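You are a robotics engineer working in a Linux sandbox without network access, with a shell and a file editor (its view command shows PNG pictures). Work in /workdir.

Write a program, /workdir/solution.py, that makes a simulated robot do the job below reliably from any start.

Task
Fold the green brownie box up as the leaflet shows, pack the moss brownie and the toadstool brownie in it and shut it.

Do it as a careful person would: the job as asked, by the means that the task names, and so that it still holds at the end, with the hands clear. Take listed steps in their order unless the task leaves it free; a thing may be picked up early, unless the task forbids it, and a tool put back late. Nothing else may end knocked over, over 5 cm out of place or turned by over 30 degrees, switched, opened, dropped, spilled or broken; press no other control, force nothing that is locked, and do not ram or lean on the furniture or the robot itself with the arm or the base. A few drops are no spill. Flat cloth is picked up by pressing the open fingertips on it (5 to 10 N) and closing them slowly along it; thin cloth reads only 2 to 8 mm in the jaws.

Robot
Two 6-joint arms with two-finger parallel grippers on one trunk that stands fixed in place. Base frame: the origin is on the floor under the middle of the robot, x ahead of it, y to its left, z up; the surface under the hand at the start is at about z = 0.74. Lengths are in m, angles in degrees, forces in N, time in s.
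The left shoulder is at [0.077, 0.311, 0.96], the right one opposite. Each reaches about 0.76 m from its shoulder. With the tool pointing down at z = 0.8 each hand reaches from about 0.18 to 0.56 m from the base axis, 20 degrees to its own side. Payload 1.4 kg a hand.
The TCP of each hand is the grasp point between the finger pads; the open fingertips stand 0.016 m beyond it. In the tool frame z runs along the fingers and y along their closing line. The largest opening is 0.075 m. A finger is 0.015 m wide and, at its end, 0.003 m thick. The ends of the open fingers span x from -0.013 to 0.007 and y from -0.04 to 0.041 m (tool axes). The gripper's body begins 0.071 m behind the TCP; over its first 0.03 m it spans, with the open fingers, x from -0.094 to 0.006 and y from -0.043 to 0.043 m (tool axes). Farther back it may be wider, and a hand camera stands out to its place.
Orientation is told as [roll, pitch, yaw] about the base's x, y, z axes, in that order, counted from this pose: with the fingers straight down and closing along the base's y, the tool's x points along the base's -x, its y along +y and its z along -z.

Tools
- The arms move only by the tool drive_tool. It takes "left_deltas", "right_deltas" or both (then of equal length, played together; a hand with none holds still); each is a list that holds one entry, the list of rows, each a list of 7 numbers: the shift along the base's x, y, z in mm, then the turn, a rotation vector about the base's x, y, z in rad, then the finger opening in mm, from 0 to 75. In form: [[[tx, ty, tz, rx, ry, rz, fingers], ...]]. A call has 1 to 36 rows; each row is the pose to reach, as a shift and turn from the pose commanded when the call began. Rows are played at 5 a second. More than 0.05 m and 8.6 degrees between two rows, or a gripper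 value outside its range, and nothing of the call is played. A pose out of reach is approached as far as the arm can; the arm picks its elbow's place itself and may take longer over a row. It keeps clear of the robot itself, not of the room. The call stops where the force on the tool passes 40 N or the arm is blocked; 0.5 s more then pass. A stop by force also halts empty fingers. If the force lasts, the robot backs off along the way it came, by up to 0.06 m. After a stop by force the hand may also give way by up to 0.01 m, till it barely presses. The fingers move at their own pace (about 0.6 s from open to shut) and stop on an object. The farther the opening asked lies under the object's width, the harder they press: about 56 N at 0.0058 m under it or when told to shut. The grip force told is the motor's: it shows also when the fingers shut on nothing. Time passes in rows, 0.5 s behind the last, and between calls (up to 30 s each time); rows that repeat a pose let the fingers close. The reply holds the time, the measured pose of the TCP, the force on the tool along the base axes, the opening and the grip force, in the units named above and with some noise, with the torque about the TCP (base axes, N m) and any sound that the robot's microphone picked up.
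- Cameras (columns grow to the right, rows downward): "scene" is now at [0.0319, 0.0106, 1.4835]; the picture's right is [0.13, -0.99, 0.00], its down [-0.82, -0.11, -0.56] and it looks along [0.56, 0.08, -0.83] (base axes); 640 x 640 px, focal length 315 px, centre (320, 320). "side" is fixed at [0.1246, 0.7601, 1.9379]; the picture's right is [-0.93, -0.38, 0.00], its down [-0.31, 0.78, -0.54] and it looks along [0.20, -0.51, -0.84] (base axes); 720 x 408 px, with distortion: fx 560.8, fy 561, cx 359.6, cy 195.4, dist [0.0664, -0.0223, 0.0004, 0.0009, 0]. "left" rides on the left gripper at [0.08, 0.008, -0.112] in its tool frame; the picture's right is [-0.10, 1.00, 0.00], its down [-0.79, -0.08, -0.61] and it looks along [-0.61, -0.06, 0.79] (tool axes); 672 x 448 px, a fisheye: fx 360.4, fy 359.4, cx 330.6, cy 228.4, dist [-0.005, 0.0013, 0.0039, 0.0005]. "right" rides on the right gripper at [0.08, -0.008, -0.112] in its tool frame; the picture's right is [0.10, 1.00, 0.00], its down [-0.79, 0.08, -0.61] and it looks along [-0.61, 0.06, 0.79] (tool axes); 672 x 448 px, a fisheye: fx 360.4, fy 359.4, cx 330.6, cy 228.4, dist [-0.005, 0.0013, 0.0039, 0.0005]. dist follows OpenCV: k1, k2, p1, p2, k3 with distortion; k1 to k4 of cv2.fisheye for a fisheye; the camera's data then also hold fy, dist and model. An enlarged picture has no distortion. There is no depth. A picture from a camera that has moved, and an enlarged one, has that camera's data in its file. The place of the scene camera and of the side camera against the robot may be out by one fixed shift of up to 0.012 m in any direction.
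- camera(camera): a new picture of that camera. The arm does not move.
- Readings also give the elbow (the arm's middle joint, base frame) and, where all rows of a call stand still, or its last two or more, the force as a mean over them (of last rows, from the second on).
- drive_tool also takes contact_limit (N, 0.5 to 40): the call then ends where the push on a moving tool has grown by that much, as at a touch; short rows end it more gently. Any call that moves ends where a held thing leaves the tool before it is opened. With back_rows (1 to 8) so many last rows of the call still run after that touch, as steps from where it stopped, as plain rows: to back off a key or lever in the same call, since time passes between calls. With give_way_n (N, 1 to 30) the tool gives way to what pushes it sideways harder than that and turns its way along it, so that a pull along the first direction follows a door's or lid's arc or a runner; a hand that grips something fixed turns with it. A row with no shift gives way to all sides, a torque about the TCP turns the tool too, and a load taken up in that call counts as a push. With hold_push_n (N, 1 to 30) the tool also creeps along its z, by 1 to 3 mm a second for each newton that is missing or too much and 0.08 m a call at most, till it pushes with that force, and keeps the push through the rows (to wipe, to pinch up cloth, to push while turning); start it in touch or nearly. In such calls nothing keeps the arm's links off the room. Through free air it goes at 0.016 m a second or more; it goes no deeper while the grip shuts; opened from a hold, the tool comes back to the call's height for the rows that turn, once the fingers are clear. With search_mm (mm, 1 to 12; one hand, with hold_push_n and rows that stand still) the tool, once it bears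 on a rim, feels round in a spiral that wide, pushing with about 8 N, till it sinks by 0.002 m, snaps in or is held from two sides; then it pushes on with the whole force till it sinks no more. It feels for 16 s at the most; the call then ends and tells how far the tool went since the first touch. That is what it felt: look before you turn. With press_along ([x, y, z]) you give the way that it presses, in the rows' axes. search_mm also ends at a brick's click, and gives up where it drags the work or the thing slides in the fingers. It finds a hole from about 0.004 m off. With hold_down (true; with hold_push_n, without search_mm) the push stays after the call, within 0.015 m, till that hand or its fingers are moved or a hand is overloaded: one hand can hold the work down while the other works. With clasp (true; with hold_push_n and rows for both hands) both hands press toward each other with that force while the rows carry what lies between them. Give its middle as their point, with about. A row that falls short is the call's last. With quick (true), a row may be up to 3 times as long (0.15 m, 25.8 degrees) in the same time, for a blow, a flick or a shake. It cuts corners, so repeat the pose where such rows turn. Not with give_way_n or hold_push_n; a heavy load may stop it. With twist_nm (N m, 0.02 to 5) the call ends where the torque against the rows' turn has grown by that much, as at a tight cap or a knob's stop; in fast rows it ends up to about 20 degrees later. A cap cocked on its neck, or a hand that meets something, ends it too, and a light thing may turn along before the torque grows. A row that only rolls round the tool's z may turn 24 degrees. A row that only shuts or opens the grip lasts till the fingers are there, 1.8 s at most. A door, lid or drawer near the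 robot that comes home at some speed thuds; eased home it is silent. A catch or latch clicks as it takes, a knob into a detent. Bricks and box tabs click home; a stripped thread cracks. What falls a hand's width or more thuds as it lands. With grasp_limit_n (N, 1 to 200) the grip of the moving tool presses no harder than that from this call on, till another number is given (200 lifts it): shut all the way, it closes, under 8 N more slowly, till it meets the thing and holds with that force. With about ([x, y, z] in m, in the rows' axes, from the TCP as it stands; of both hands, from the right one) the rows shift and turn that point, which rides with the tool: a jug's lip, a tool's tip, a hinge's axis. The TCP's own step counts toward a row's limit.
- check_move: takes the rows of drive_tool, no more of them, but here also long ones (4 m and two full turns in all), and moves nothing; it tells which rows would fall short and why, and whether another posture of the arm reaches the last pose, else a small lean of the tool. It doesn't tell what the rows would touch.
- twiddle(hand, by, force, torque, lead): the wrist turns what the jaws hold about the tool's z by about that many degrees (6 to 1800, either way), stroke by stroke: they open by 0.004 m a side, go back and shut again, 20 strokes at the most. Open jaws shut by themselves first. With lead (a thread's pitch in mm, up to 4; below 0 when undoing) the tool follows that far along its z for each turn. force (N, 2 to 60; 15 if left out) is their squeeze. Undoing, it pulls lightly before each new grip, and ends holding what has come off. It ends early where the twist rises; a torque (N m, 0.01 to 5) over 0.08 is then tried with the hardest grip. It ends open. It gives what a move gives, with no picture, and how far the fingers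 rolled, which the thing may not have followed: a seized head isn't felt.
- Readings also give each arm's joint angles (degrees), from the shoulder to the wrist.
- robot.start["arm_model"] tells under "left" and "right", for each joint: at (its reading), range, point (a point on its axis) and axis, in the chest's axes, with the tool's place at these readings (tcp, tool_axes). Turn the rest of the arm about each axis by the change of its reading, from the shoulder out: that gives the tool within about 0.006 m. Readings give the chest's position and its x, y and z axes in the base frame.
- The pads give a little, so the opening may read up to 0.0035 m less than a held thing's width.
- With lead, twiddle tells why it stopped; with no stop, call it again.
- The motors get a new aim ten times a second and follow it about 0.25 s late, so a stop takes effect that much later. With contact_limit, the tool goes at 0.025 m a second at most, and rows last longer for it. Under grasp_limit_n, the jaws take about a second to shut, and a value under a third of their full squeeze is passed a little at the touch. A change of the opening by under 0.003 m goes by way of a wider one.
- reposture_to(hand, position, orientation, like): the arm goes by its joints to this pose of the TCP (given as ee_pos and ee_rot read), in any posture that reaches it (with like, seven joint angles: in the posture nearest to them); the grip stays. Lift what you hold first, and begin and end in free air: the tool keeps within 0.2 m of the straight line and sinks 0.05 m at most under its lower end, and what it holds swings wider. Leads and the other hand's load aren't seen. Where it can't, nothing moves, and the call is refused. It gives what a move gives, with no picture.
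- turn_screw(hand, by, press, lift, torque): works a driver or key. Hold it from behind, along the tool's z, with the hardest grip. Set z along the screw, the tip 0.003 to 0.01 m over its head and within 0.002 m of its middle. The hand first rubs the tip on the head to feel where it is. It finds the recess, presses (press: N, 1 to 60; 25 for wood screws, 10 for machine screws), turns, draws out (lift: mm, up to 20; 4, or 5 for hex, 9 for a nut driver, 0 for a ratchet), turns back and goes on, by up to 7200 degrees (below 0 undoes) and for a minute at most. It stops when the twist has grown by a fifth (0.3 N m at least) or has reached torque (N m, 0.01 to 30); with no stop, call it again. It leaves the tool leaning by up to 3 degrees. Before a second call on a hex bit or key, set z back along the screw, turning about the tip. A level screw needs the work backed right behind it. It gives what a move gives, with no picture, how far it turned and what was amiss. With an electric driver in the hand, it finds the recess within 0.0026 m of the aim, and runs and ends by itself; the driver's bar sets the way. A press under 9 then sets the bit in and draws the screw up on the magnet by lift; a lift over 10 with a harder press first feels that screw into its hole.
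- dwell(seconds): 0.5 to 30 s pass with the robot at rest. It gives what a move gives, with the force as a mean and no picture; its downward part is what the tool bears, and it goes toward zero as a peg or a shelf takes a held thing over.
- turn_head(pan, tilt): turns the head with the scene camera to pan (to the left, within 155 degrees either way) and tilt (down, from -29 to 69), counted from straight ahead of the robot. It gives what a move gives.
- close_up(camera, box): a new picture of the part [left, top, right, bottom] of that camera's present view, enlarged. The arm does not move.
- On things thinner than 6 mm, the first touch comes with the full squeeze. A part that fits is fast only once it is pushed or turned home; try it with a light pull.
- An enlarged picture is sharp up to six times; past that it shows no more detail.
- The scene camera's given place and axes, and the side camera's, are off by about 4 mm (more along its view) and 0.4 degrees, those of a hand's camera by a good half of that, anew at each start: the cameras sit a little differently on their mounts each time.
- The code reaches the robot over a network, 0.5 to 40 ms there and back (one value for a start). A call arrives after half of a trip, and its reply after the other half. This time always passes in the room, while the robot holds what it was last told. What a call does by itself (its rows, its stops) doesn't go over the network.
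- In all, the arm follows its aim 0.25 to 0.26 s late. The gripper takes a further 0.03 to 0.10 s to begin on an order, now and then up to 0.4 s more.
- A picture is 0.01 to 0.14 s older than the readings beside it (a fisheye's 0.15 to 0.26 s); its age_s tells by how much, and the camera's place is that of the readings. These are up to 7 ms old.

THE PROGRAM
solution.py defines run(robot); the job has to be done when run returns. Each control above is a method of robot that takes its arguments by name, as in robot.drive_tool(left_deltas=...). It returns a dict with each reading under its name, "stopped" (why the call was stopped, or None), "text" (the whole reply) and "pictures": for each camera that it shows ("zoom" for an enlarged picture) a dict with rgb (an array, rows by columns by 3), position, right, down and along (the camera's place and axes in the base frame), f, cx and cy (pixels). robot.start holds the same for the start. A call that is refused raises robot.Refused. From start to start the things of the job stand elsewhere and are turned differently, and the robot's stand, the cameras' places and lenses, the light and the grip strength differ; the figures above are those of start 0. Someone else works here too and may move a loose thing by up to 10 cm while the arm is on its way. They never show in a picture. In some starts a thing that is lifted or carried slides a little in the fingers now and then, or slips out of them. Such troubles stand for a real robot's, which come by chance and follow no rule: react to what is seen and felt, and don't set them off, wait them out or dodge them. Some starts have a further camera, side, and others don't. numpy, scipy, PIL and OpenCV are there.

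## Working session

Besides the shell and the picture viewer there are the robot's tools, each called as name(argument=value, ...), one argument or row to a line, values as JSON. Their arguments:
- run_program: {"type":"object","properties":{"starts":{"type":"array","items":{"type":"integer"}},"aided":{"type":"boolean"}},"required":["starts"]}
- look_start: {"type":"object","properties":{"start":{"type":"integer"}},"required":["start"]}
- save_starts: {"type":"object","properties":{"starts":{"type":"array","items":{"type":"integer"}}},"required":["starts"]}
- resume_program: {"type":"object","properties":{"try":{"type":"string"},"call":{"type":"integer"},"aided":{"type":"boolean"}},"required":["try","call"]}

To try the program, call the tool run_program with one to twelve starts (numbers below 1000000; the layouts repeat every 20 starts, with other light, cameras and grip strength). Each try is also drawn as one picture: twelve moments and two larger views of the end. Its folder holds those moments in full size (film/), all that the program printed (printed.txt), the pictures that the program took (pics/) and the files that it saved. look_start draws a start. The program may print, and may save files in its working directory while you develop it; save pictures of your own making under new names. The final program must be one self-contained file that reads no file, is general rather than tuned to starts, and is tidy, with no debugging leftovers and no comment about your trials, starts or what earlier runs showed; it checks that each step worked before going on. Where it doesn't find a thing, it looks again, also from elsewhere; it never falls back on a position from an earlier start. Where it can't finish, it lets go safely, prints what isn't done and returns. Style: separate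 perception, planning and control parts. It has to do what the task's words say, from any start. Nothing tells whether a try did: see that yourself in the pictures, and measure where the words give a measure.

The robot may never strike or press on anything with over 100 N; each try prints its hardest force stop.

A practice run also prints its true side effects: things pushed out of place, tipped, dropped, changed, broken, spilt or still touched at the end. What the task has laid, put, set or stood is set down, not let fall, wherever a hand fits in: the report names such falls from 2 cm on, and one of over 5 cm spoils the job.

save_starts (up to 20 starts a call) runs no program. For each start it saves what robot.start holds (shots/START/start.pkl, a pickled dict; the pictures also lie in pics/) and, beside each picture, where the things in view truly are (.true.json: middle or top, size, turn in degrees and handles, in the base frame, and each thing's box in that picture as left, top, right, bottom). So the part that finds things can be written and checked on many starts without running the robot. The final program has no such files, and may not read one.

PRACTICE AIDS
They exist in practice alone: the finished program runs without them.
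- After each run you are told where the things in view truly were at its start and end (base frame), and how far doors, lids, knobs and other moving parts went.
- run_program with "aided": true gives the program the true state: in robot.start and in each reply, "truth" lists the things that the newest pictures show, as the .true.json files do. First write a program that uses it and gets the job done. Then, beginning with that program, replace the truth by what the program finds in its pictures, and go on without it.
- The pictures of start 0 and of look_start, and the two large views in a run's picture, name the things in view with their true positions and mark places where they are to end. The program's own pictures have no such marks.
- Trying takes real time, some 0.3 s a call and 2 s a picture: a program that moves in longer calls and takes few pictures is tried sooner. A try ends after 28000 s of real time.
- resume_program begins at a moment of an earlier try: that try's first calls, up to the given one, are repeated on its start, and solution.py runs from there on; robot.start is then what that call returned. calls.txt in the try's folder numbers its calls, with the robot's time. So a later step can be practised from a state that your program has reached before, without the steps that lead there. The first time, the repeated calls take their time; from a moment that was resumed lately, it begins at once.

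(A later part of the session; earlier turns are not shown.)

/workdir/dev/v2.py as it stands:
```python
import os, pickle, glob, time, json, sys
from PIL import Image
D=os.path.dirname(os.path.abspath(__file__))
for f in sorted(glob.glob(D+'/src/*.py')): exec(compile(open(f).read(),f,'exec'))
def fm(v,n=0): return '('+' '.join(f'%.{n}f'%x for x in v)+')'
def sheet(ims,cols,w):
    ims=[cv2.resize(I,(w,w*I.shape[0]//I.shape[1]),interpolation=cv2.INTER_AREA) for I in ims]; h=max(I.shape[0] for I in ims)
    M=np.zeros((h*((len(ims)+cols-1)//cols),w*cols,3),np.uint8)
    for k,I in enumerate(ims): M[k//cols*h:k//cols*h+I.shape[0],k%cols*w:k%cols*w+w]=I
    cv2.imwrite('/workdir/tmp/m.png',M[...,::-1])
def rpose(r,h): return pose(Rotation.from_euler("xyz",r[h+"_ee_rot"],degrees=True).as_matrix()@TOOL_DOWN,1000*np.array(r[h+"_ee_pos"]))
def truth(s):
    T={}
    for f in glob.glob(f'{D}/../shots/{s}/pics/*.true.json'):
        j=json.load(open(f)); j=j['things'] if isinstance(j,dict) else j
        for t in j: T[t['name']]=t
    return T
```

run_program(
  starts=[13,1,6,3,8,16],
  aided=true,
)

```text
start 13: the program ran to its end; ended at 874 s after 525 calls; force stops 0; side effects: none; picture: runs/051_start13/film.png
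truly, at the start (base frame, m): green brownie box middle [0.447, -0.144, 0.741], turned 179.0 degrees; moss brownie middle [0.452, 0.139, 0.758], turned -88.0 degrees; green brownie box inside top [0.447, -0.145, 0.743], turned 179.0 degrees; toadstool brownie middle [0.572, 0.142, 0.758], turned -88.0 degrees; green brownie box right side middle [0.344, -0.141, 0.741], turned to -0.0 degrees (shut 90.0, open 0.0); green brownie box right back ear middle [0.342, -0.239, 0.741], turned to 0.0 degrees (shut 90.0, open 0.0); green brownie box back wall middle [0.445, -0.247, 0.741], turned to -0.0 degrees (shut 90.0, open 0.0); cottage door middle [0.458, 0.422, 0.775], turned -90.0 degrees; wafer ridge roll middle [0.348, 0.37, 0.76], turned 0.0 degrees; green brownie box right front ear middle [0.347, -0.043, 0.741], turned to -0.0 degrees (shut 90.0, open 0.0); marble wafer board middle [0.348, 0.37, 0.748], turned -90.0 degrees; green brownie box right lid wing middle [0.352, -0.346, 0.741], turned to 0.0 degrees (shut 90.0, open 0.0); forked fir half middle [0.508, 0.412, 0.788], turned -90.0 degrees; green brownie box front wall middle [0.45, -0.04, 0.741], turned to -0.0 degrees (shut 90.0, open 0.0); green brownie box lid middle [0.442, -0.345, 0.741], turned to -0.0 degrees (shut 90.0, open 0.0); green brownie box left side middle [0.55, -0.146, 0.741], turned to -0.0 degrees (shut 90.0, open 0.0)
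truly, at the end (base frame, m): green brownie box middle [0.405, -0.112, 0.741], turned -179.0 degrees; moss brownie middle [0.374, -0.13, 0.753], turned -177.0 degrees; green brownie box inside top [0.405, -0.114, 0.743], turned -179.0 degrees; toadstool brownie middle [0.433, -0.127, 0.753], turned -178.0 degrees; wafer ridge roll middle [0.348, 0.37, 0.76], turned 0.0 degrees; marble wafer board middle [0.348, 0.37, 0.748], turned -90.0 degrees; cottage door middle [0.458, 0.422, 0.775], turned -90.0 degrees; cottage fence middle [0.458, 0.325, 0.771], turned -90.0 degrees; forked fir half middle [0.508, 0.412, 0.788], turned -90.0 degrees; forked fir half middle [0.508, 0.308, 0.788], turned -90.0 degrees; fir drying rack middle [0.508, 0.36, 0.749], turned -90.0 degrees; green brownie box right back ear middle [0.364, -0.181, 0.773], turned to 89.5 degrees (shut 90.0, open 0.0); green brownie box back wall middle [0.406, -0.185, 0.773], turned to 88.1 degrees (shut 90.0, open 0.0); pointed fir half middle [0.558, 0.412, 0.792], turned -90.0 degrees; pointed fir half middle [0.558, 0.308, 0.792], turned -90.0 degrees; green brownie box left back ear middle [0.448, -0.18, 0.773], turned to 89.5 degrees (shut 90.0, open 0.0)
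truly, parts that move: green brownie box right side turns from 90 (shut) to 0 (open) degrees: -0 at the start, -0 to 161.1 on the way, 89.4 at the end; green brownie box right back ear turns from 90 (shut) to 0 (open) degrees: 0 at the start, -78 to 152.3 on the way, 89.5 at the end; green brownie box back wall turns from 90 (shut) to 0 (open) degrees: -0 at the start, -2.5 to 90.4 on the way, 88.1 at the end; green brownie box right front ear turns from 90 (shut) to 0 (open) degrees: -0 at the start, -78 to 150.6 on the way, 89.6 at the end; green brownie box right lid wing turns from 90 (shut) to 0 (open) degrees: 0 at the start, -0.4 to 157.9 on the way, 92.8 at the end; green brownie box front wall turns from 90 (shut) to 0 (open) degrees: -0 at the start, -6.9 to 90.4 on the way, 89.6 at the end; green brownie box lid turns from 90 (shut) to 0 (open) degrees: -0 at the start, -0.6 to 94.8 on the way, 94.7 at the end; green brownie box left side turns from 90 (shut) to 0 (open) degrees: -0 at the start, -0 to 160.6 on the way, 90.2 at the end
Trying to fold the far wing up: the card doesn't look as it should
The box is folded, packed and shut.

start 1: the program ran to its end; ended at 754 s after 490 calls; force stops 0; side effects: bake box right side is still touched; bake box inner is still touched; picture: runs/051_start1/film.png
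truly, at the start (base frame, m): green brownie box middle [0.27, -0.127, 0.741], turned -177.0 degrees; moss brownie middle [0.402, 0.192, 0.758], turned -113.0 degrees; green brownie box inside top [0.27, -0.129, 0.743], turned -177.0 degrees; toadstool brownie middle [0.513, 0.146, 0.758], turned -113.0 degrees; marble brownie board middle [0.458, 0.169, 0.744], turned -113.0 degrees; forked fir half middle [0.408, 0.358, 0.788], turned -90.0 degrees; green brownie box back wall middle [0.276, -0.23, 0.741], turned to -0.0 degrees (shut 90.0, open 0.0); green brownie box left side middle [0.373, -0.122, 0.741], turned to -0.0 degrees (shut 90.0, open 0.0); pointed fir half middle [0.458, 0.358, 0.792], turned -90.0 degrees; cottage fence middle [0.358, 0.375, 0.771], turned -90.0 degrees; green brownie box inner wall middle [0.261, 0.045, 0.741], turned to -0.0 degrees (shut 90.0, open 0.0); green brownie box left back ear middle [0.378, -0.219, 0.741], turned to 0.0 degrees (shut 90.0, open 0.0); green brownie box right side middle [0.167, -0.133, 0.741], turned to -0.0 degrees (shut 90.0, open 0.0); green brownie box front wall middle [0.265, -0.024, 0.741], turned to -0.0 degrees (shut 90.0, open 0.0); green brownie box wall top middle [0.263, 0.011, 0.741], turned to -0.0 degrees (shut 90.0, open 0.0); green brownie box right back ear middle [0.173, -0.23, 0.741], turned to 0.0 degrees (shut 90.0, open 0.0)
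truly, at the end (base frame, m): green brownie box middle [0.389, -0.106, 0.741], turned 178.0 degrees; moss brownie middle [0.402, 0.192, 0.758], turned -113.0 degrees; green brownie box inside top [0.389, -0.108, 0.743], turned 178.0 degrees; toadstool brownie middle [0.513, 0.146, 0.758], turned -113.0 degrees; green brownie box right side middle [0.318, -0.104, 0.773], turned to 91.9 degrees (shut 90.0, open 0.0); green brownie box inner wall middle [0.391, -0.032, 0.81], turned to 34.7 degrees (shut 90.0, open 0.0); green brownie box right back ear middle [0.346, -0.173, 0.772], turned to 90.2 degrees (shut 90.0, open 0.0); green brownie box left front ear middle [0.432, -0.039, 0.773], turned to 89.6 degrees (shut 90.0, open 0.0); green brownie box wall top middle [0.391, -0.001, 0.796], turned to 68.3 degrees (shut 90.0, open 0.0); green brownie box right front ear middle [0.35, -0.037, 0.772], turned to 89.2 degrees (shut 90.0, open 0.0); green brownie box front wall middle [0.391, -0.017, 0.768], turned to 55.2 degrees (shut 90.0, open 0.0); green brownie box left side middle [0.46, -0.108, 0.773], turned to 90.3 degrees (shut 90.0, open 0.0); green brownie box back wall middle [0.386, -0.209, 0.741], turned to 0.0 degrees (shut 90.0, open 0.0); green brownie box left back ear middle [0.429, -0.178, 0.773], turned to 84.6 degrees (shut 90.0, open 0.0); green brownie box right lid wing middle [0.293, -0.308, 0.742], turned to 0.2 degrees (shut 90.0, open 0.0); green brownie box lid middle [0.383, -0.307, 0.741], turned to -0.0 degrees (shut 90.0, open 0.0)
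truly, parts that move: green brownie box back wall turns from 90 (shut) to 0 (open) degrees: -0 at the start, -3.1 to 8.6 on the way, 0 at the end; green brownie box left side turns from 90 (shut) to 0 (open) degrees: -0 at the start, -0 to 160.8 on the way, 90.3 at the end; green brownie box inner wall turns from 90 (shut) to 0 (open) degrees: -0 at the start, -0.1 to 56.8 on the way, 34.7 at the end; green brownie box left back ear turns from 90 (shut) to 0 (open) degrees: 0 at the start, -76.9 to 144.1 on the way, 84.6 at the end; green brownie box right side turns from 90 (shut) to 0 (open) degrees: -0 at the start, -0 to 161 on the way, 91.9 at the end; green brownie box front wall turns from 90 (shut) to 0 (open) degrees: -0 at the start, -6 to 90.4 on the way, 55.2 at the end; green brownie box wall top turns from 90 (shut) to 0 (open) degrees: -0 at the start, -0.3 to 98 on the way, 68.3 at the end; green brownie box right back ear turns from 90 (shut) to 0 (open) degrees: 0 at the start, -77.6 to 153.2 on the way, 90.2 at the end
Trying to roll the front wall over: right hand out of reach, approached as far as the arm can: row 1 (row 1: the arm would meet the other arm; short by 0.022 m and 1.0 degrees)
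Trying to roll the front wall over: the card doesn't look as it should
Trying to roll the front wall over: the card doesn't look as it should
Trying to roll the front wall over: the card doesn't look as it should
halted

start 6: the program ran to its end; ended at 760 s after 466 calls; force stops 1, the hardest at 40 N; side effects: bake box front is still touched; bake box inner is still touched; picture: runs/051_start6/film.png
truly, at the start (base frame, m): green brownie box middle [0.448, -0.182, 0.741], turned 156.0 degrees; moss brownie middle [0.554, 0.151, 0.758], turned -120.0 degrees; green brownie box inside top [0.448, -0.183, 0.743], turned 156.0 degrees; toadstool brownie middle [0.658, 0.092, 0.758], turned -120.0 degrees; green brownie box right back ear middle [0.315, -0.229, 0.741], turned to 0.0 degrees (shut 90.0, open 0.0); green brownie box right side middle [0.354, -0.14, 0.741], turned to -0.0 degrees (shut 90.0, open 0.0); green brownie box back wall middle [0.407, -0.276, 0.741], turned to -0.0 degrees (shut 90.0, open 0.0); wafer ridge roll middle [0.348, 0.37, 0.76], turned 0.0 degrees; green brownie box right front ear middle [0.394, -0.051, 0.741], turned to -0.0 degrees (shut 90.0, open 0.0); marble wafer board middle [0.348, 0.37, 0.748], turned -90.0 degrees; green brownie box right lid wing middle [0.283, -0.332, 0.741], turned to 0.0 degrees (shut 90.0, open 0.0); green brownie box lid middle [0.367, -0.366, 0.741], turned to -0.0 degrees (shut 90.0, open 0.0); green brownie box front wall middle [0.49, -0.087, 0.741], turned to -0.0 degrees (shut 90.0, open 0.0); cottage door middle [0.458, 0.422, 0.775], turned -90.0 degrees; green brownie box left back ear middle [0.503, -0.313, 0.741], turned to 0.0 degrees (shut 90.0, open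 0.0); green brownie box left side middle [0.543, -0.223, 0.741], turned to -0.0 degrees (shut 90.0, open 0.0)
truly, at the end (base frame, m): green brownie box middle [0.412, -0.078, 0.741], turned 179.0 degrees; moss brownie middle [0.554, 0.151, 0.758], turned -120.0 degrees; green brownie box inside top [0.412, -0.079, 0.743], turned 179.0 degrees; toadstool brownie middle [0.658, 0.092, 0.758], turned -120.0 degrees; green brownie box front wall middle [0.414, -0.006, 0.773], turned to 89.7 degrees (shut 90.0, open 0.0); green brownie box inner wall middle [0.413, -0.012, 0.774], turned to 96.6 degrees (shut 90.0, open 0.0); green brownie box right front ear middle [0.372, -0.009, 0.772], turned to 89.6 degrees (shut 90.0, open 0.0); green brownie box wall top middle [0.413, -0.009, 0.805], turned to 83.8 degrees (shut 90.0, open 0.0); green brownie box left front ear middle [0.456, -0.01, 0.773], turned to 89.6 degrees (shut 90.0, open 0.0); green brownie box right side middle [0.342, -0.077, 0.773], turned to 91.2 degrees (shut 90.0, open 0.0); green brownie box left side middle [0.484, -0.079, 0.773], turned to 89.8 degrees (shut 90.0, open 0.0); green brownie box right back ear middle [0.37, -0.146, 0.772], turned to 89.3 degrees (shut 90.0, open 0.0); green brownie box left back ear middle [0.454, -0.147, 0.773], turned to 89.1 degrees (shut 90.0, open 0.0); green brownie box back wall middle [0.411, -0.175, 0.76], turned to 34.9 degrees (shut 90.0, open 0.0); green brownie box right lid wing middle [0.32, -0.258, 0.817], turned to 0.2 degrees (shut 90.0, open 0.0); marble brownie board middle [0.606, 0.121, 0.744], turned -120.0 degrees
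truly, parts that move: green brownie box right back ear turns from 90 (shut) to 0 (open) degrees: 0 at the start, -77.5 to 152.3 on the way, 89.3 at the end; green brownie box right side turns from 90 (shut) to 0 (open) degrees: -0 at the start, -0 to 160.9 on the way, 91.2 at the end; green brownie box back wall turns from 90 (shut) to 0 (open) degrees: -0 at the start, -2.6 to 84.2 on the way, 34.9 at the end; green brownie box right front ear turns from 90 (shut) to 0 (open) degrees: -0 at the start, -77.5 to 150.5 on the way, 89.6 at the end; green brownie box right lid wing turns from 90 (shut) to 0 (open) degrees: 0 at the start, 0 to 0.2 on the way, 0.2 at the end; green brownie box lid turns from 90 (shut) to 0 (open) degrees: -0 at the start, -1.7 to 11.5 on the way, -0.5 at the end; green brownie box front wall turns from 90 (shut) to 0 (open) degrees: -0 at the start, -7 to 90.4 on the way, 89.7 at the end; green brownie box left back ear turns from 90 (shut) to 0 (open) degrees: 0 at the start, -73.6 to 151.2 on the way, 89.1 at the end
Trying to loosen the near side: stopped in row 1 (right hand): the force on the tool passed its limit at 40 N (the readings are from after the stop); the commanded pose is now the measured one
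Trying to fold the near wing up: the card doesn't look as it should
Trying to fold the near wing up: right hand out of reach, approached as far as the arm can: row 17 (row 17: the arm would meet the robot's body; short by 0.004 m and 9.0 degrees)
Trying to fold the near wing up: right hand out of reach, approached as far as the arm can: row 17 (row 17: the arm would meet the robot's body; short by 0.004 m and 9.0 degrees)
halted

start 3: the program ran to its end; ended at 648 s after 402 calls; force stops 0; side effects: bake box inner is still touched; bake box right side is still touched; picture: runs/051_start3/film.png
truly, at the start (base frame, m): green brownie box middle [0.489, -0.118, 0.741], turned 151.0 degrees; moss brownie middle [0.385, 0.184, 0.758], turned -79.0 degrees; green brownie box inside top [0.489, -0.12, 0.743], turned 151.0 degrees; toadstool brownie middle [0.502, 0.208, 0.758], turned -79.0 degrees; marble brownie board middle [0.444, 0.196, 0.744], turned -79.0 degrees; green brownie box right front ear middle [0.448, 0.017, 0.741], turned to -0.0 degrees (shut 90.0, open 0.0); green brownie box right back ear middle [0.352, -0.153, 0.741], turned to 0.0 degrees (shut 90.0, open 0.0); green brownie box right lid wing middle [0.31, -0.252, 0.741], turned to 0.0 degrees (shut 90.0, open 0.0); green brownie box right side middle [0.399, -0.068, 0.741], turned to -0.0 degrees (shut 90.0, open 0.0); green brownie box back wall middle [0.439, -0.208, 0.741], turned to -0.0 degrees (shut 90.0, open 0.0); cottage fence middle [0.458, 0.425, 0.771], turned -90.0 degrees; forked fir half middle [0.508, 0.408, 0.788], turned -90.0 degrees; green brownie box lid middle [0.391, -0.294, 0.741], turned to -0.0 degrees (shut 90.0, open 0.0); green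 brownie box inner wall middle [0.574, 0.032, 0.741], turned to -0.0 degrees (shut 90.0, open 0.0); green brownie box wall top middle [0.557, 0.002, 0.741], turned to -0.0 degrees (shut 90.0, open 0.0); green brownie box front wall middle [0.54, -0.028, 0.741], turned to -0.0 degrees (shut 90.0, open 0.0)
truly, at the end (base frame, m): green brownie box middle [0.409, -0.105, 0.741], turned 179.0 degrees; moss brownie middle [0.385, 0.184, 0.758], turned -79.0 degrees; green brownie box inside top [0.409, -0.107, 0.743], turned 179.0 degrees; toadstool brownie middle [0.502, 0.208, 0.758], turned -79.0 degrees; green brownie box right side middle [0.338, -0.103, 0.773], turned to 90.7 degrees (shut 90.0, open 0.0); green brownie box inner wall middle [0.411, -0.044, 0.804], turned to 53.8 degrees (shut 90.0, open 0.0); green brownie box right back ear middle [0.366, -0.172, 0.773], turned to 89.3 degrees (shut 90.0, open 0.0); green brownie box left front ear middle [0.452, -0.037, 0.772], turned to 88.9 degrees (shut 90.0, open 0.0); green brownie box left side middle [0.48, -0.107, 0.773], turned to 91.7 degrees (shut 90.0, open 0.0); green brownie box wall top middle [0.412, -0.011, 0.802], turned to 61.4 degrees (shut 90.0, open 0.0); green brownie box front wall middle [0.411, -0.021, 0.771], turned to 66.7 degrees (shut 90.0, open 0.0); green brownie box right front ear middle [0.369, -0.041, 0.773], turned to 101.2 degrees (shut 90.0, open 0.0); green brownie box left back ear middle [0.448, -0.175, 0.772], turned to 88.6 degrees (shut 90.0, open 0.0); green brownie box back wall middle [0.407, -0.208, 0.741], turned to 0.1 degrees (shut 90.0, open 0.0); green brownie box right lid wing middle [0.314, -0.307, 0.742], turned to 0.2 degrees (shut 90.0, open 0.0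); green brownie box lid middle [0.404, -0.306, 0.742], turned to -0.1 degrees (shut 90.0, open 0.0)
truly, parts that move: green brownie box right front ear turns from 90 (shut) to 0 (open) degrees: -0 at the start, -77.5 to 150.9 on the way, 101.2 at the end; green brownie box right back ear turns from 90 (shut) to 0 (open) degrees: 0 at the start, -77.5 to 151.9 on the way, 89.3 at the end; green brownie box right lid wing turns from 90 (shut) to 0 (open) degrees: 0 at the start, 0 to 0.2 on the way, 0.2 at the end; green brownie box right side turns from 90 (shut) to 0 (open) degrees: -0 at the start, -0 to 160.9 on the way, 90.7 at the end; green brownie box back wall turns from 90 (shut) to 0 (open) degrees: -0 at the start, -1.7 to 9.4 on the way, 0.1 at the end; green brownie box lid turns from 90 (shut) to 0 (open) degrees: -0 at the start, -0.4 to 0.2 on the way, -0.1 at the end; green brownie box inner wall turns from 90 (shut) to 0 (open) degrees: -0 at the start, -0 to 65.8 on the way, 53.8 at the end; green brownie box wall top turns from 90 (shut) to 0 (open) degrees: -0 at the start, -0.3 to 97.5 on the way, 61.4 at the end
Trying to click its tabs home: right hand out of reach, approached as far as the arm can: row 3 (row 3: the arm would meet the other arm; short by 0.014 m and 0.0 degrees)
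Trying to roll the front wall over: right hand out of reach, approached as far as the arm can: row 3 (row 3: the arm would meet the other arm; short by 0.007 m and 0.0 degrees)
Trying to roll the front wall over: the card doesn't look as it should
Trying to roll the front wall over: the inner wall didn't go over the ears
halted

start 8: the program ran to its end; ended at 949 s after 607 calls; force stops 0; side effects: bake box back is still touched; bake box lid is still touched; picture: runs/051_start8/film.png
truly, at the start (base frame, m): green brownie box middle [0.405, -0.176, 0.741], turned 158.0 degrees; moss brownie middle [0.344, 0.172, 0.758], turned -105.0 degrees; green brownie box inside top [0.405, -0.178, 0.743], turned 158.0 degrees; toadstool brownie middle [0.46, 0.142, 0.758], turned -105.0 degrees; wafer ridge roll middle [0.248, 0.42, 0.76], turned 0.0 degrees; cottage door middle [0.358, 0.472, 0.775], turned -90.0 degrees; green brownie box right side middle [0.31, -0.138, 0.741], turned to -0.0 degrees (shut 90.0, open 0.0); green brownie box right front ear middle [0.346, -0.047, 0.741], turned to -0.0 degrees (shut 90.0, open 0.0); marble wafer board middle [0.248, 0.42, 0.748], turned -90.0 degrees; cottage fence middle [0.358, 0.375, 0.771], turned -90.0 degrees; forked fir half middle [0.408, 0.462, 0.788], turned -90.0 degrees; green brownie box right back ear middle [0.274, -0.229, 0.741], turned to 0.0 degrees (shut 90.0, open 0.0); forked fir half middle [0.408, 0.358, 0.788], turned -90.0 degrees; green brownie box front wall middle [0.444, -0.08, 0.741], turned to -0.0 degrees (shut 90.0, open 0.0); fir drying rack middle [0.408, 0.41, 0.749], turned -90.0 degrees; pointed fir half middle [0.458, 0.462, 0.792], turned -90.0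 degrees
truly, at the end (base frame, m): green brownie box middle [0.416, -0.111, 0.741], turned 180.0 degrees; moss brownie middle [0.381, -0.126, 0.753], turned -177.0 degrees; green brownie box inside top [0.416, -0.113, 0.743], turned 180.0 degrees; toadstool brownie middle [0.44, -0.122, 0.753], turned -180.0 degrees; green brownie box back wall middle [0.416, -0.184, 0.773], turned to 88.1 degrees (shut 90.0, open 0.0); green brownie box left back ear middle [0.458, -0.18, 0.774], turned to 89.5 degrees (shut 90.0, open 0.0); green brownie box wall top middle [0.416, -0.043, 0.805], turned to 81.7 degrees (shut 90.0, open 0.0); green brownie box lid flap middle [0.416, -0.038, 0.831], turned to 55.0 degrees (shut 90.0, open 0.0); green brownie box front wall middle [0.416, -0.039, 0.773], turned to 89.6 degrees (shut 90.0, open 0.0); green brownie box lid middle [0.416, -0.122, 0.826], turned to 73.1 degrees (shut 90.0, open 0.0); green brownie box right back ear middle [0.374, -0.18, 0.773], turned to 89.5 degrees (shut 90.0, open 0.0); green brownie box inner wall middle [0.416, -0.047, 0.774], turned to 97.6 degrees (shut 90.0, open 0.0); green brownie box right front ear middle [0.374, -0.043, 0.773], turned to 89.6 degrees (shut 90.0, open 0.0); green brownie box left front ear middle [0.459, -0.043, 0.774], turned to 89.6 degrees (shut 90.0, open 0.0); green brownie box left lid wing middle [0.482, -0.111, 0.805], turned to 93.4 degrees (shut 90.0, open 0.0); green brownie box right lid wing middle [0.35, -0.111, 0.805], turned to 92.8 degrees (shut 90.0, open 0.0)
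truly, parts that move: green brownie box right side turns from 90 (shut) to 0 (open) degrees: -0 at the start, -0 to 160.9 on the way, 90.1 at the end; green brownie box right front ear turns from 90 (shut) to 0 (open) degrees: -0 at the start, -77.5 to 150.8 on the way, 89.6 at the end; green brownie box right back ear turns from 90 (shut) to 0 (open) degrees: 0 at the start, -77.4 to 148.6 on the way, 89.5 at the end; green brownie box front wall turns from 90 (shut) to 0 (open) degrees: -0 at the start, -6.4 to 90.4 on the way, 89.6 at the end; green brownie box lid flap turns from 90 (shut) to 0 (open) degrees: -0 at the start, -19.1 to 95 on the way, 55 at the end; green brownie box lid turns from 90 (shut) to 0 (open) degrees: -0 at the start, -0.4 to 74.5 on the way, 73.1 at the end; green brownie box right lid wing turns from 90 (shut) to 0 (open) degrees: 0 at the start, -0.4 to 157.8 on the way, 92.8 at the end; green brownie box left lid wing turns from 90 (shut) to 0 (open) degrees: 0 at the start, 0 to 157.5 on the way, 93.4 at the end
Trying to loosen the far side: the blank doesn't follow
Trying to shut the lid: the flap didn't go in
Trying to shut the lid: the flap didn't go in
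Trying to shut the lid: the flap didn't go in
halted

start 16: the program ran to its end; ended at 744 s after 477 calls; force stops 1, the hardest at 40 N; side effects: bake box front is still touched; bake box inner is still touched; picture: runs/051_start16/film.png
truly, at the start (base frame, m): green brownie box middle [0.352, -0.098, 0.741], turned -171.0 degrees; moss brownie middle [0.576, 0.132, 0.758], turned 95.0 degrees; green brownie box inside top [0.353, -0.099, 0.743], turned -171.0 degrees; toadstool brownie middle [0.457, 0.122, 0.758], turned 95.0 degrees; green brownie box inner wall middle [0.325, 0.073, 0.741], turned to -0.0 degrees (shut 90.0, open 0.0); forked fir half middle [0.458, 0.308, 0.788], turned -90.0 degrees; cottage fence middle [0.408, 0.325, 0.771], turned -90.0 degrees; green brownie box wall top middle [0.33, 0.039, 0.741], turned to -0.0 degrees (shut 90.0, open 0.0); pointed fir half middle [0.508, 0.308, 0.792], turned -90.0 degrees; marble brownie board middle [0.517, 0.127, 0.744], turned 95.0 degrees; green brownie box front wall middle [0.336, 0.004, 0.741], turned to -0.0 degrees (shut 90.0, open 0.0); wafer ridge roll middle [0.298, 0.37, 0.76], turned 0.0 degrees; green brownie box left front ear middle [0.439, 0.015, 0.741], turned to -0.0 degrees (shut 90.0, open 0.0); green brownie box right side middle [0.251, -0.114, 0.741], turned to -0.0 degrees (shut 90.0, open 0.0); green brownie box right back ear middle [0.266, -0.21, 0.741], turned to 0.0 degrees (shut 90.0, open 0.0); marble wafer board middle [0.298, 0.37, 0.748], turned -90.0 degrees
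truly, at the end (base frame, m): green brownie box middle [0.417, -0.105, 0.742], turned 178.0 degrees; moss brownie middle [0.576, 0.132, 0.758], turned 95.0 degrees; green brownie box inside top [0.417, -0.107, 0.743], turned 178.0 degrees; toadstool brownie middle [0.457, 0.122, 0.758], turned 95.0 degrees; green brownie box inner wall middle [0.418, -0.04, 0.774], turned to 96.8 degrees (shut 90.0, open 0.0); green brownie box front wall middle [0.419, -0.034, 0.773], turned to 89.7 degrees (shut 90.0, open 0.0); green brownie box right front ear middle [0.377, -0.036, 0.772], turned to 89.6 degrees (shut 90.0, open 0.0); green brownie box wall top middle [0.419, -0.037, 0.805], turned to 83.6 degrees (shut 90.0, open 0.0); green brownie box left front ear middle [0.461, -0.038, 0.773], turned to 89.6 degrees (shut 90.0, open 0.0); green brownie box right side middle [0.346, -0.103, 0.773], turned to 91.2 degrees (shut 90.0, open 0.0); green brownie box left side middle [0.488, -0.107, 0.773], turned to 89.7 degrees (shut 90.0, open 0.0); green brownie box right back ear middle [0.373, -0.173, 0.773], turned to 89.5 degrees (shut 90.0, open 0.0); green brownie box left back ear middle [0.457, -0.175, 0.774], turned to 88.7 degrees (shut 90.0, open 0.0); green brownie box back wall middle [0.414, -0.202, 0.761], turned to 36.3 degrees (shut 90.0, open 0.0); marble brownie board middle [0.517, 0.127, 0.744], turned 95.0 degrees; green brownie box lid middle [0.411, -0.281, 0.819], turned to -0.4 degrees (shut 90.0, open 0.0)
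truly, parts that move: green brownie box inner wall turns from 90 (shut) to 0 (open) degrees: -0 at the start, -0.1 to 100.4 on the way, 96.8 at the end; green brownie box wall top turns from 90 (shut) to 0 (open) degrees: -0 at the start, -0.3 to 98 on the way, 83.6 at the end; green brownie box front wall turns from 90 (shut) to 0 (open) degrees: -0 at the start, -6.2 to 90.4 on the way, 89.7 at the end; green brownie box left front ear turns from 90 (shut) to 0 (open) degrees: -0 at the start, -71.3 to 150.6 on the way, 89.6 at the end; green brownie box right side turns from 90 (shut) to 0 (open) degrees: -0 at the start, -0 to 160.9 on the way, 91.2 at the end; green brownie box right back ear turns from 90 (shut) to 0 (open) degrees: 0 at the start, -77.4 to 152.9 on the way, 89.5 at the end; green brownie box right lid wing turns from 90 (shut) to 0 (open) degrees: 0 at the start, 0 to 0.2 on the way, 0.2 at the end; green brownie box lid flap turns from 90 (shut) to 0 (open) degrees: -0 at the start, -19.8 to -0 on the way, -1 at the end
Trying to loosen the near side: stopped in row 1 (right hand): the force on the tool passed its limit at 40 N (the readings are from after the stop); the commanded pose is now the measured one
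Trying to loosen the far side: the blank doesn't follow
Trying to fold the near wing up: the card doesn't look as it should
Trying to fold the near wing up: right hand out of reach, approached as far as the arm can: row 12 (row 12: joint 4, 6 at its end (1 is at the shoulder); short by 0.009 m and 7.0 degrees)
halted
```

```bash
cd /workdir; for s in 13 8; do echo "--- $s"; grep -E '==|=>|!!|roll [0-9]|heard|stopped| NO ' runs/051_start$s/log.txt | cut -c1-200; done
```

```text
--- 13
0 0s == find the blank
8 5s =>  
8 5s == loosen the near side
38 49s =>  
38 49s == loosen the near side
57 75s =>  ns=4
57 75s == loosen the near side
76 102s =>  ns=10
76 102s == loosen the far side
107 147s =>  ns=11
107 147s == loosen the far side
126 174s =>  ns=11 fs=2
126 174s == loosen the far side
145 201s =>  ns=11 fs=4
145 201s == loosen the far side
165 228s =>  ns=11 fs=12
165 228s == fold the far side up
191 277s =>  ns=11 fs=95 ffe=-41 fbe=-43
191 277s == fold the near side up
219 324s =>  ns=96 nfe=-45 nbe=-43 fs=96 ffe=-44 fbe=-44
219 324s == fold the near front ear in
240 372s =>  ns=91 nfe=89 nbe=-44 fs=96 ffe=-44 fbe=-44
240 372s == fold the far front ear in
252 401s =>  ns=91 nfe=90 nbe=-44 fs=91 ffe=89 fbe=-44
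252 401s == fold the far back ear in
264 431s =>  ns=91 nfe=89 nbe=-44 fs=90 ffe=88 fbe=89
264 431s == fold the near back ear in
276 462s =>  ns=92 nfe=89 nbe=91 fs=91 ffe=88 fbe=89
276 462s == roll the front wall over
298 497s roll 1 (7 50 66) (20 56 67) (-8 5 5) T=51.5 I=12.4 ns=90.0 F=90.4 nbe=90.2 ffe=90.1 nfe=90.5 fs=90.4 fbe=88.6
301 500s roll 3 (8 50 45) (15 49 55) (-5 6 5) T=93.7 I=10.8 F=90.4 ns=89.9 ffe=90.0 nbe=90.1 nfe=90.1 fs=90.4 fbe=88.6
304 503s roll 5 (6 51 34) (12 52 42) (-4 8 6) T=98.0 I=31.3 F=90.4 ns=90.0 ffe=90.0 nfe=90.0 nbe=90.1 fs=90.4 fbe=88.6
305 505s   stopped stopped in row 3 (left hand): the held thing left the tool; the commanded pose is now the measured one
308 507s roll 1 (7 56 29) (11 59 32) (-5 11 4) I=52.0 F=90.4 T=97.7 ns=90.0 ffe=90.0 nfe=90.0 nbe=90.1 fs=90.4 fbe=88.6
315 515s =>  F=90 T=86 I=65 ns=90 nfe=90 nbe=90 fs=91 ffe=90 fbe=89
315 515s == click its tabs home
325 533s   heard click, click
331 538s =>  F=90 T=81 I=98 ns=90 nfe=90 nbe=90 fs=91 ffe=90 fbe=89
331 538s == fold the far wing up
343 554s  #343 R NO 72*0.78 (408 -98)-36 mv0 err(-4 -3 -0)+0.4 t48/47 T=81~9/81 I=98~10/100
343 554s !! <run_path>.Stumble: the card doesn't look as it should ['fold_wing:1517', 'take_lid_part:1487', 'look:1701']
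354 574s =>  F=90 T=79 I=98 ns=90 nw=2 nfe=90 nbe=90 fs=91 ffe=90 fbe=89
354 574s == fold the far wing up
394 652s =>  F=90 T=80 I=98 B=40 ns=90 nfe=90 nbe=90 fs=91 fw=91 ffe=90 fbe=89
394 652s == fold the near wing up
414 692s =>  F=90 T=80 I=98 B=41 ns=90 nw=94 nfe=90 nbe=90 fs=91 fw=91 ffe=90 fbe=89
414 692s == fold the flap up
434 725s =>  F=90 T=80 I=98 B=37 f=56 ns=90 nw=94 nfe=90 nbe=90 fs=91 fw=91 ffe=90 fbe=89
434 725s == pack the moss brownie
468 771s =>  F=90 T=83 I=103 B=37 f=55 ns=90 nw=94 nfe=90 nbe=90 fs=91 fw=91 ffe=90 fbe=89
468 771s == pack the toadstool brownie
499 810s =>  F=90 T=83 I=103 B=37 f=55 ns=90 nw=94 nfe=90 nbe=90 fs=91 fw=91 ffe=90 fbe=89
499 810s == shut the lid
525 874s =>  F=90 T=85 I=101 B=89 l=92 f=90 ns=90 nw=94 nfe=90 nbe=90 fs=91 fw=91 ffe=90 fbe=89
--- 8
0 0s == find the blank
8 6s =>  
8 6s == loosen the near side
51 65s =>  ns=7
51 65s == loosen the far side
107 133s !! <run_path>.Stumble: the blank doesn't follow ['loosen_side:1265', 'drag_blank:1261']
117 146s =>  ns=6
117 146s == loosen the near side
147 188s =>  ns=11
147 188s == loosen the far side
177 232s =>  ns=11 fs=4
177 232s == loosen the far side
229 301s =>  ns=11 fs=11
229 301s == fold the far side up
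254 349s =>  ns=12 fs=93 ffe=-34 fbe=-39
254 349s == fold the near side up
280 393s =>  ns=96 nfe=-45 nbe=-43 fs=94 ffe=-38 fbe=-38
280 393s == fold the near front ear in
301 440s =>  ns=92 nfe=89 nbe=-44 fs=94 ffe=-38 fbe=-38
301 440s == fold the far front ear in
313 469s =>  ns=91 nfe=90 nbe=-43 fs=91 ffe=90 fbe=-38
313 469s == fold the far back ear in
325 499s =>  ns=92 nfe=90 nbe=-44 fs=90 ffe=90 fbe=89
325 499s == fold the near back ear in
337 529s =>  ns=88 nfe=90 nbe=88 fs=90 ffe=90 fbe=89
337 529s == roll the front wall over
372 580s roll 1 (11 50 64) (20 56 67) (-8 5 5) T=54.4 I=11.7 ns=89.3 F=90.4 nbe=87.0 ffe=90.0 nfe=90.1 fs=89.7 fbe=88.9
375 583s roll 3 (12 49 49) (15 49 55) (-2 2 -0) T=90.2 I=9.4 F=90.1 ns=89.4 ffe=89.9 nbe=87.0 nfe=89.9 fs=89.7 fbe=88.9
377 585s   stopped stopped in row 3 (left hand): the held thing left the tool; the commanded pose is now the measured one
379 587s roll 5 (11 50 36) (12 52 42) (-5 8 5) T=97.0 I=32.0 F=90.4 ns=89.9 ffe=90.0 nbe=87.0 nfe=90.0 fs=90.0 fbe=88.9
382 590s roll 1 (11 55 29) (11 59 32) (-4 11 3) I=54.7 F=90.3 T=96.8 ns=89.9 ffe=89.9 nfe=90.0 nbe=87.0 fs=90.0 fbe=88.9
389 598s =>  F=90 T=87 I=65 ns=90 nfe=90 nbe=88 fs=90 ffe=90 fbe=89
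389 598s == click its tabs home
399 615s   heard click, click
405 620s =>  F=90 T=81 I=98 ns=90 nfe=90 nbe=87 fs=90 ffe=90 fbe=89
405 620s == fold the far wing up
431 678s =>  F=90 T=80 I=98 B=42 ns=91 nfe=90 nbe=87 fs=90 fw=93 ffe=90 fbe=89
431 678s == fold the near wing up
451 717s =>  F=90 T=80 I=98 B=39 l=2 ns=91 nw=94 nfe=90 nbe=87 fs=90 fw=93 ffe=90 fbe=89
451 717s == fold the flap up
471 749s =>  F=90 T=81 I=98 B=37 f=55 ns=91 nw=94 nfe=90 nbe=88 fs=90 fw=94 ffe=90 fbe=89
471 749s == pack the moss brownie
504 793s =>  F=90 T=83 I=103 B=37 f=55 ns=91 nw=94 nfe=90 nbe=88 fs=90 fw=94 ffe=90 fbe=89
504 793s == pack the toadstool brownie
536 831s =>  F=90 T=84 I=102 B=37 f=55 ns=91 nw=94 nfe=90 nbe=88 fs=90 fw=94 ffe=90 fbe=89
536 831s == shut the lid
553 858s !! <run_path>.Stumble: the flap didn't go in ['shut_lid:1634']
563 875s =>  F=90 T=86 I=100 B=49 l=38 f=55 ns=91 nw=94 nfe=90 nbe=88 fs=90 fw=94 ffe=90 fbe=89
563 875s == shut the lid
580 903s !! <run_path>.Stumble: the flap didn't go in ['shut_lid:1634']
590 920s =>  F=90 T=87 I=99 B=50 l=41 f=56 ns=91 nw=94 nfe=90 nbe=88 fs=90 fw=94 ffe=90 fbe=89
590 920s == shut the lid
607 948s !! <run_path>.Stumble: the flap didn't go in ['shut_lid:1634']
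```

View /workdir/runs/051_start13/film.png

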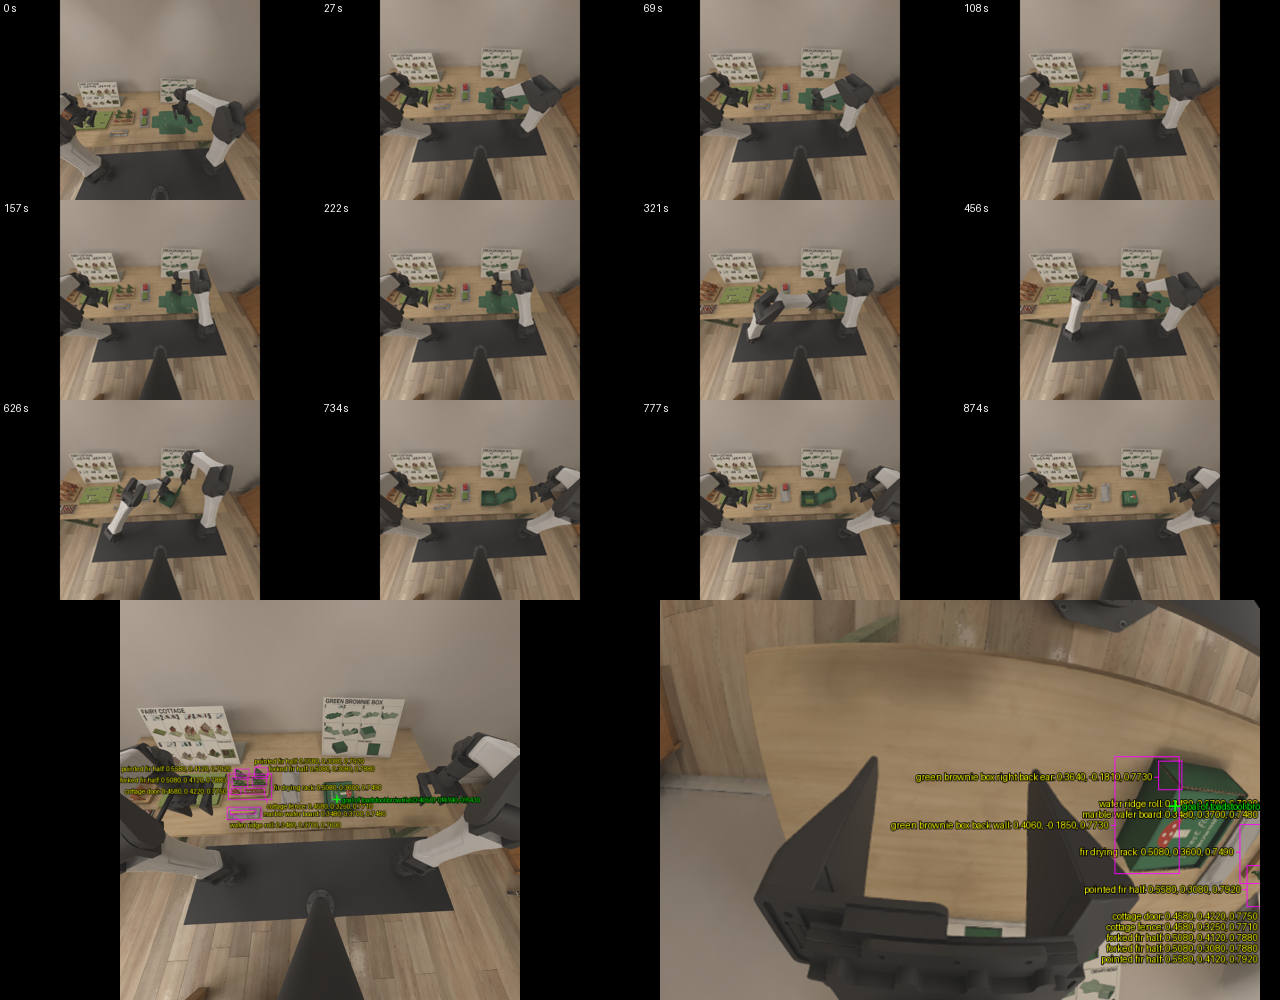

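```bash
cd /workdir; ls runs/051_start13 runs/051_start13/film; ls runs/051_start13/pics | tail -12; sed -n '/== shut/,$p' runs/051_start13/log.txt | cut -c1-220; cat dev/ov.py; cat dev/calls.py; cat dev/tru.py
```

```text
runs/051_start13:
calls.txt
film
film.png
log.pkl
log.txt
pics
printed.txt
solution.py

runs/051_start13/film:
00_0s.png
01_27s.png
02_69s.png
03_108s.png
04_157s.png
05_222s.png
06_321s.png
07_456s.png
08_626s.png
09_734s.png
10_777s.png
11_874s.png
558_zoom.json
558_zoom.png
559_left.json
559_left.png
560_right.json
560_right.png
565_zoom.json
565_zoom.png
566_left.json
566_left.png
576_zoom.json
576_zoom.png
499 810s == shut the lid
500 815s look shut_lid:1612>approach:1177 l g12 F(-4 3 5)
502 816s  #502 L ok 309*0.84 (401 -104)-1 mv1 err(-3 -2 1)-0.2 t0/0 T=83~5/81 I=103~5/98
506 827s look shut_lid:1622 
510 828s  #508 S ok 333*0.78 (402 -106)-1 mv2 err(-2 -2 1)+0.2 t0/0 T=83~5/81 I=103~5/98 B=92~0/90
510 828s  #509 L ok 176*0.78 (402 -106)-1 mv1 err(-2 -2 1)+0.5 t0/0 T=84~4/81 I=102~4/98
510 828s  #510 R ok 115*0.79 (401 -105)-0 mv1 err(-3 -1 1)+0.5 t0/0 T=84~4/81 I=102~4/98
513 836s look shut_lid:1632 
516 837s  #515 S ok 314*0.81 (403 -110)-0 mv5 err(-2 -2 0)-0.4 t0/0 T=84~4/81 I=102~4/98 B=89~1/89 l=71~1/70 f=99~2/99
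516 837s  #516 L ok 117*0.73 (403 -110)-0 mv1 err(-2 -2 1)-0.3 t0/0 T=84~4/81 I=102~4/98
523 873s look shut_lid:1644 
525 874s  #525 S ok 343*0.89 (403 -114)1 mv5 err(-2 -2 0)-0.1 t0/0 T=85~4 I=101~4 l=92~1
525 874s =>  F=90 T=85 I=101 B=89 l=92 f=90 ns=90 nw=94 nfe=90 nbe=90 fs=91 fw=91 ffe=90 fbe=89
525 874s end left (0.4 0.1 0.7 -0.0 -1.4 -2.1) right (0.1 -0.0 0.5 -0.1 -0.7 0.5)
# ov.py RUN n1,n2,.. [cols] [width] [raw]: logged views with the fitted borders (yellow found, red not), guess in blue
from v2 import *
def rundir(r): return sorted(glob.glob(f'{D}/../runs/{r}*'))[0]
def load(r): return pickle.load(open(rundir(r)+'/log.pkl','rb'))
def getview(r,L,n):
    a=L['all'][n]; fs=sorted(glob.glob(f'{rundir(r)}/pics/*.png'),key=lambda x:int(os.path.basename(x).split('_')[0])); f=fs[sorted(L['all']).index(n)-len(L['all'])]
    return View(a['camera'],{**a['pic'],'rgb':np.array(Image.open(f).convert('RGB'))},*a['args'])
def belief_of(s):
    b=Belief(); b.x,b.P,b.base=s[0].copy(),s[1].copy(),s[2].copy(); return b
def frames_of(b,v): return np.array(list(panel_poses(inv(b.camera(v))@b.base,b.angles).values()))
def overlay(v,after=None,before=None,text=''):
    I=v.picture['rgb'].astype(float); I=255*np.clip(I/np.percentile(I,99),0,1)**.8
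    if after is not None: I[v.clear==0]*=[.8,.8,1]
    I=np.uint8(I).copy(); slope=np.float32(np.dstack(np.gradient(v.green)[::-1]))
    if before is not None:
        for p in green_borders(v,before)[2]: cv2.circle(I,tuple(np.int32(p.round())),1,(0,80,255),-1)
    if after is not None:
        pn,pt,px,n=green_borders(v,after)
        if len(px):
            o=np.arange(-2,3)-.7; ok=(-(sample(slope,px[:,None]+o[:,None]*n[:,None])*n[:,None]).sum(2)).sum(1)>.3
            for p,k in zip(px,ok): cv2.circle(I,tuple(np.int32(p.round())),2,(255,255,0) if k else (255,0,0),-1)
    cv2.putText(I,text,(4,22),0,.7,(255,0,255),2); return I
if __name__=='__main__':
    r=sys.argv[1]; L=load(r); ims=[]; A=sys.argv[3:]+[None]*3
    for n in map(int,sys.argv[2].split(',')):
        v=getview(r,L,n); w=[w for w in L['views'] if w['n']==n]
        ims.append(overlay(v,frames_of(belief_of(w[0]['after']),v),frames_of(belief_of(w[0]['before']),v),str(n)) if w and not A[2] else overlay(v,text=str(n)))
    sheet(ims,int(A[0] or 3),int(A[1] or 500))
# calls.py RUN a b: per call the true tip in the card frame (by the belief at the next view), aim lead, gap, force
from ov import *
r=sys.argv[1]; L=load(r); a,b=int(sys.argv[2]),int(sys.argv[3])
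for n,name,k,rep,wh in L['calls']:
    if not a<=n<=b or name in('camera','close_up'): continue
    w=[w for w in L['views'] if w['n']<=n] or L['views'][:1]; B=belief_of(w[-1]['after']); o=''
    for h in HANDS:
        if h+'_deltas' in k:
            T=inv(B.base)@tool_pose(h,inverse_kinematics(h,rpose(rep,h))+B.joint_errors(h))
            o+=' %s[%d] tip%s z%s y%s g%.1f F%s M%s'%(h[0],len(k[h+'_deltas'][0]),fm(apply(T,TIP),1),fm(T[:3,2],2),fm(T[:3,1],2),rep[h+'_finger_gap']*1000,fm(B.base[:3,:3].T@rep[h+'_contact_force']),fm(B.base[:3,:3].T@rep[h+'_moment'],2))
    print(n,wh.split('>')[0].split(':')[-1],name[:5],o,rep.get('heard',''),(rep.get('stopped') or '')[:60])
# tru.py RUN n1,n2: true angles at these views
from ov import *
def ab(n): return {'near wing':'nw','far wing':'fw','front wall':'F','wall top':'T','inner wall':'I','back wall':'B'}.get(n) or ''.join(w[0] for w in n.split())
if __name__=='__main__':
  L=load(sys.argv[1])
  for n in map(int,sys.argv[2].split(',')):
    B,ang,o=L['all'][n]['truth']; print(n,'' if B is None else fm(B[:3,3])+'%.0f t%.0f'%(bearing(B[:3,0]),np.degrees(np.arccos(B[2,2]))),' '.join('%s=%.1f'%(ab(k),v) for k,v in ang.items() if abs(v)>.5))
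```

```bash
cd /workdir; sed -n '/== shut/,$p' runs/051_start8/log.txt | cut -c1-220 | head -60
```

```text
536 831s == shut the lid
537 836s look shut_lid:1612>approach:1177 l g12 F(-5 3 4)
539 837s  #539 L ok 245*0.87 (402 -102)-1 mv1 err(-8 -4 1)-0.2 t0/0 T=83~5/81 I=103~5/98
543 848s look shut_lid:1622 
547 849s  #545 S ok 318*0.83 (403 -105)0 mv3 err(-8 -4 1)-0.7 t0/0 T=83~5/81 I=103~5/98 B=91~0/90 l=67~1/67
547 849s  #546 L ok 171*0.81 (403 -104)0 mv1 err(-8 -3 1)-0.6 t0/0 T=85~4/81 I=101~5/98
547 849s  #547 R ok 138*0.82 (402 -103)0 mv1 err(-9 -2 1)-0.6 t0/0 T=85~4/81 I=101~5/98
550 857s look shut_lid:1632 
553 858s  #552 S ok 290*0.82 (405 -106)0 mv3 err(-7 -4 1)-0.7 t0/0 T=85~4/82 I=101~5/98 B=90~0/89 l=69~1/68 f=53~2/55
553 858s  #553 L ok 123*0.68 (405 -106)0 mv0 err(-7 -4 1)-0.7 t0/0 T=86~4/82 I=100~4/98
553 858s !! <run_path>.Stumble: the flap didn't go in ['shut_lid:1634']
555 862s   jaws right 52.1->67.1 (67,None)
558 866s   jaws left 75.0->75.0 (90,None)
561 874s look recover:1231 
563 875s  #563 S ok 558*0.96 (404 -106)0 mv0 err(-8 -4 0)-0.9 t0/0 T=86~4 I=100~4 B=49~1 l=38~1/39 f=55~1/55
563 875s =>  F=90 T=86 I=100 B=49 l=38 f=55 ns=91 nw=94 nfe=90 nbe=88 fs=90 fw=94 ffe=90 fbe=89
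563 875s == shut the lid
564 881s look shut_lid:1612>approach:1177 l g15 F(-4 1 4)
566 882s  #566 L ok 299*0.86 (404 -106)0 mv0 err(-8 -4 0)-0.9 t0/0 T=85~4/82 I=101~4/98
570 893s look shut_lid:1622 
574 894s  #572 S ok 344*0.80 (404 -109)0 mv2 err(-8 -5 1)-0.9 t0/0 T=85~4/82 I=101~4/98 B=92~0/90 l=63~1/64
574 894s  #573 L ok 171*0.82 (404 -108)0 mv1 err(-8 -4 1)-0.6 t0/0 T=86~4/82 I=100~4/98
574 894s  #574 R ok 100*0.82 (404 -108)0 mv1 err(-8 -4 1)-0.6 t0/0 T=86~4/82 I=100~4/98
577 902s look shut_lid:1632 
580 903s  #579 S ok 298*0.81 (406 -111)0 mv4 err(-8 -4 1)-1.0 t0/0 T=86~4/82 I=100~4/98 B=90~0/89 l=71~1/71 f=52~1/55
580 903s  #580 L ok 130*0.70 (406 -111)0 mv0 err(-8 -4 1)-1.0 t0/0 T=87~3/82
580 903s !! <run_path>.Stumble: the flap didn't go in ['shut_lid:1634']
582 907s   jaws right 52.4->67.3 (67,None)
585 911s   jaws left 74.7->74.7 (90,None)
588 919s look recover:1231 
590 920s  #590 S ok 535*0.95 (406 -110)-0 mv2 err(-8 -5 0)-1.0 t0/0 B=50~1 l=41~1/42 f=56~1/55
590 920s =>  F=90 T=87 I=99 B=50 l=41 f=56 ns=91 nw=94 nfe=90 nbe=88 fs=90 fw=94 ffe=90 fbe=89
590 920s == shut the lid
591 926s look shut_lid:1612>approach:1177 l g14 F(-4 2 5)
593 927s  #593 L ok 293*0.86 (405 -110)-0 mv0 err(-9 -5 0)-1.0 t0/0 T=87~3/82
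597 938s look shut_lid:1622 
601 939s  #599 S ok 335*0.80 (406 -112)-0 mv2 err(-8 -5 1)-1.1 t0/0 T=87~3/82 B=92~0/90 l=64~1/64
601 939s  #600 L ok 162*0.84 (406 -111)0 mv1 err(-8 -4 1)-0.9 t0/0 T=87~3/82
601 939s  #601 R ok 133*0.85 (406 -111)0 mv0 err(-8 -4 1)-0.9 t0/0 T=87~3/82
604 947s look shut_lid:1632 
607 948s  #606 S ok 291*0.79 (408 -115)-1 mv5 err(-8 -4 1)-0.6 t0/0 T=87~3/82 B=89~1/88 f=52~1/55
607 948s  #607 L ok 137*0.71 (408 -115)-1 mv0 err(-8 -4 1)-0.6 t0/0 T=88~3/82
607 948s !! <run_path>.Stumble: the flap didn't go in ['shut_lid:1634']
607 948s end left (-0.8 -0.3 1.4 -0.4 0.6 1.1) right (-0.5 0.2 0.7 1.1 -0.9 0.9)
```

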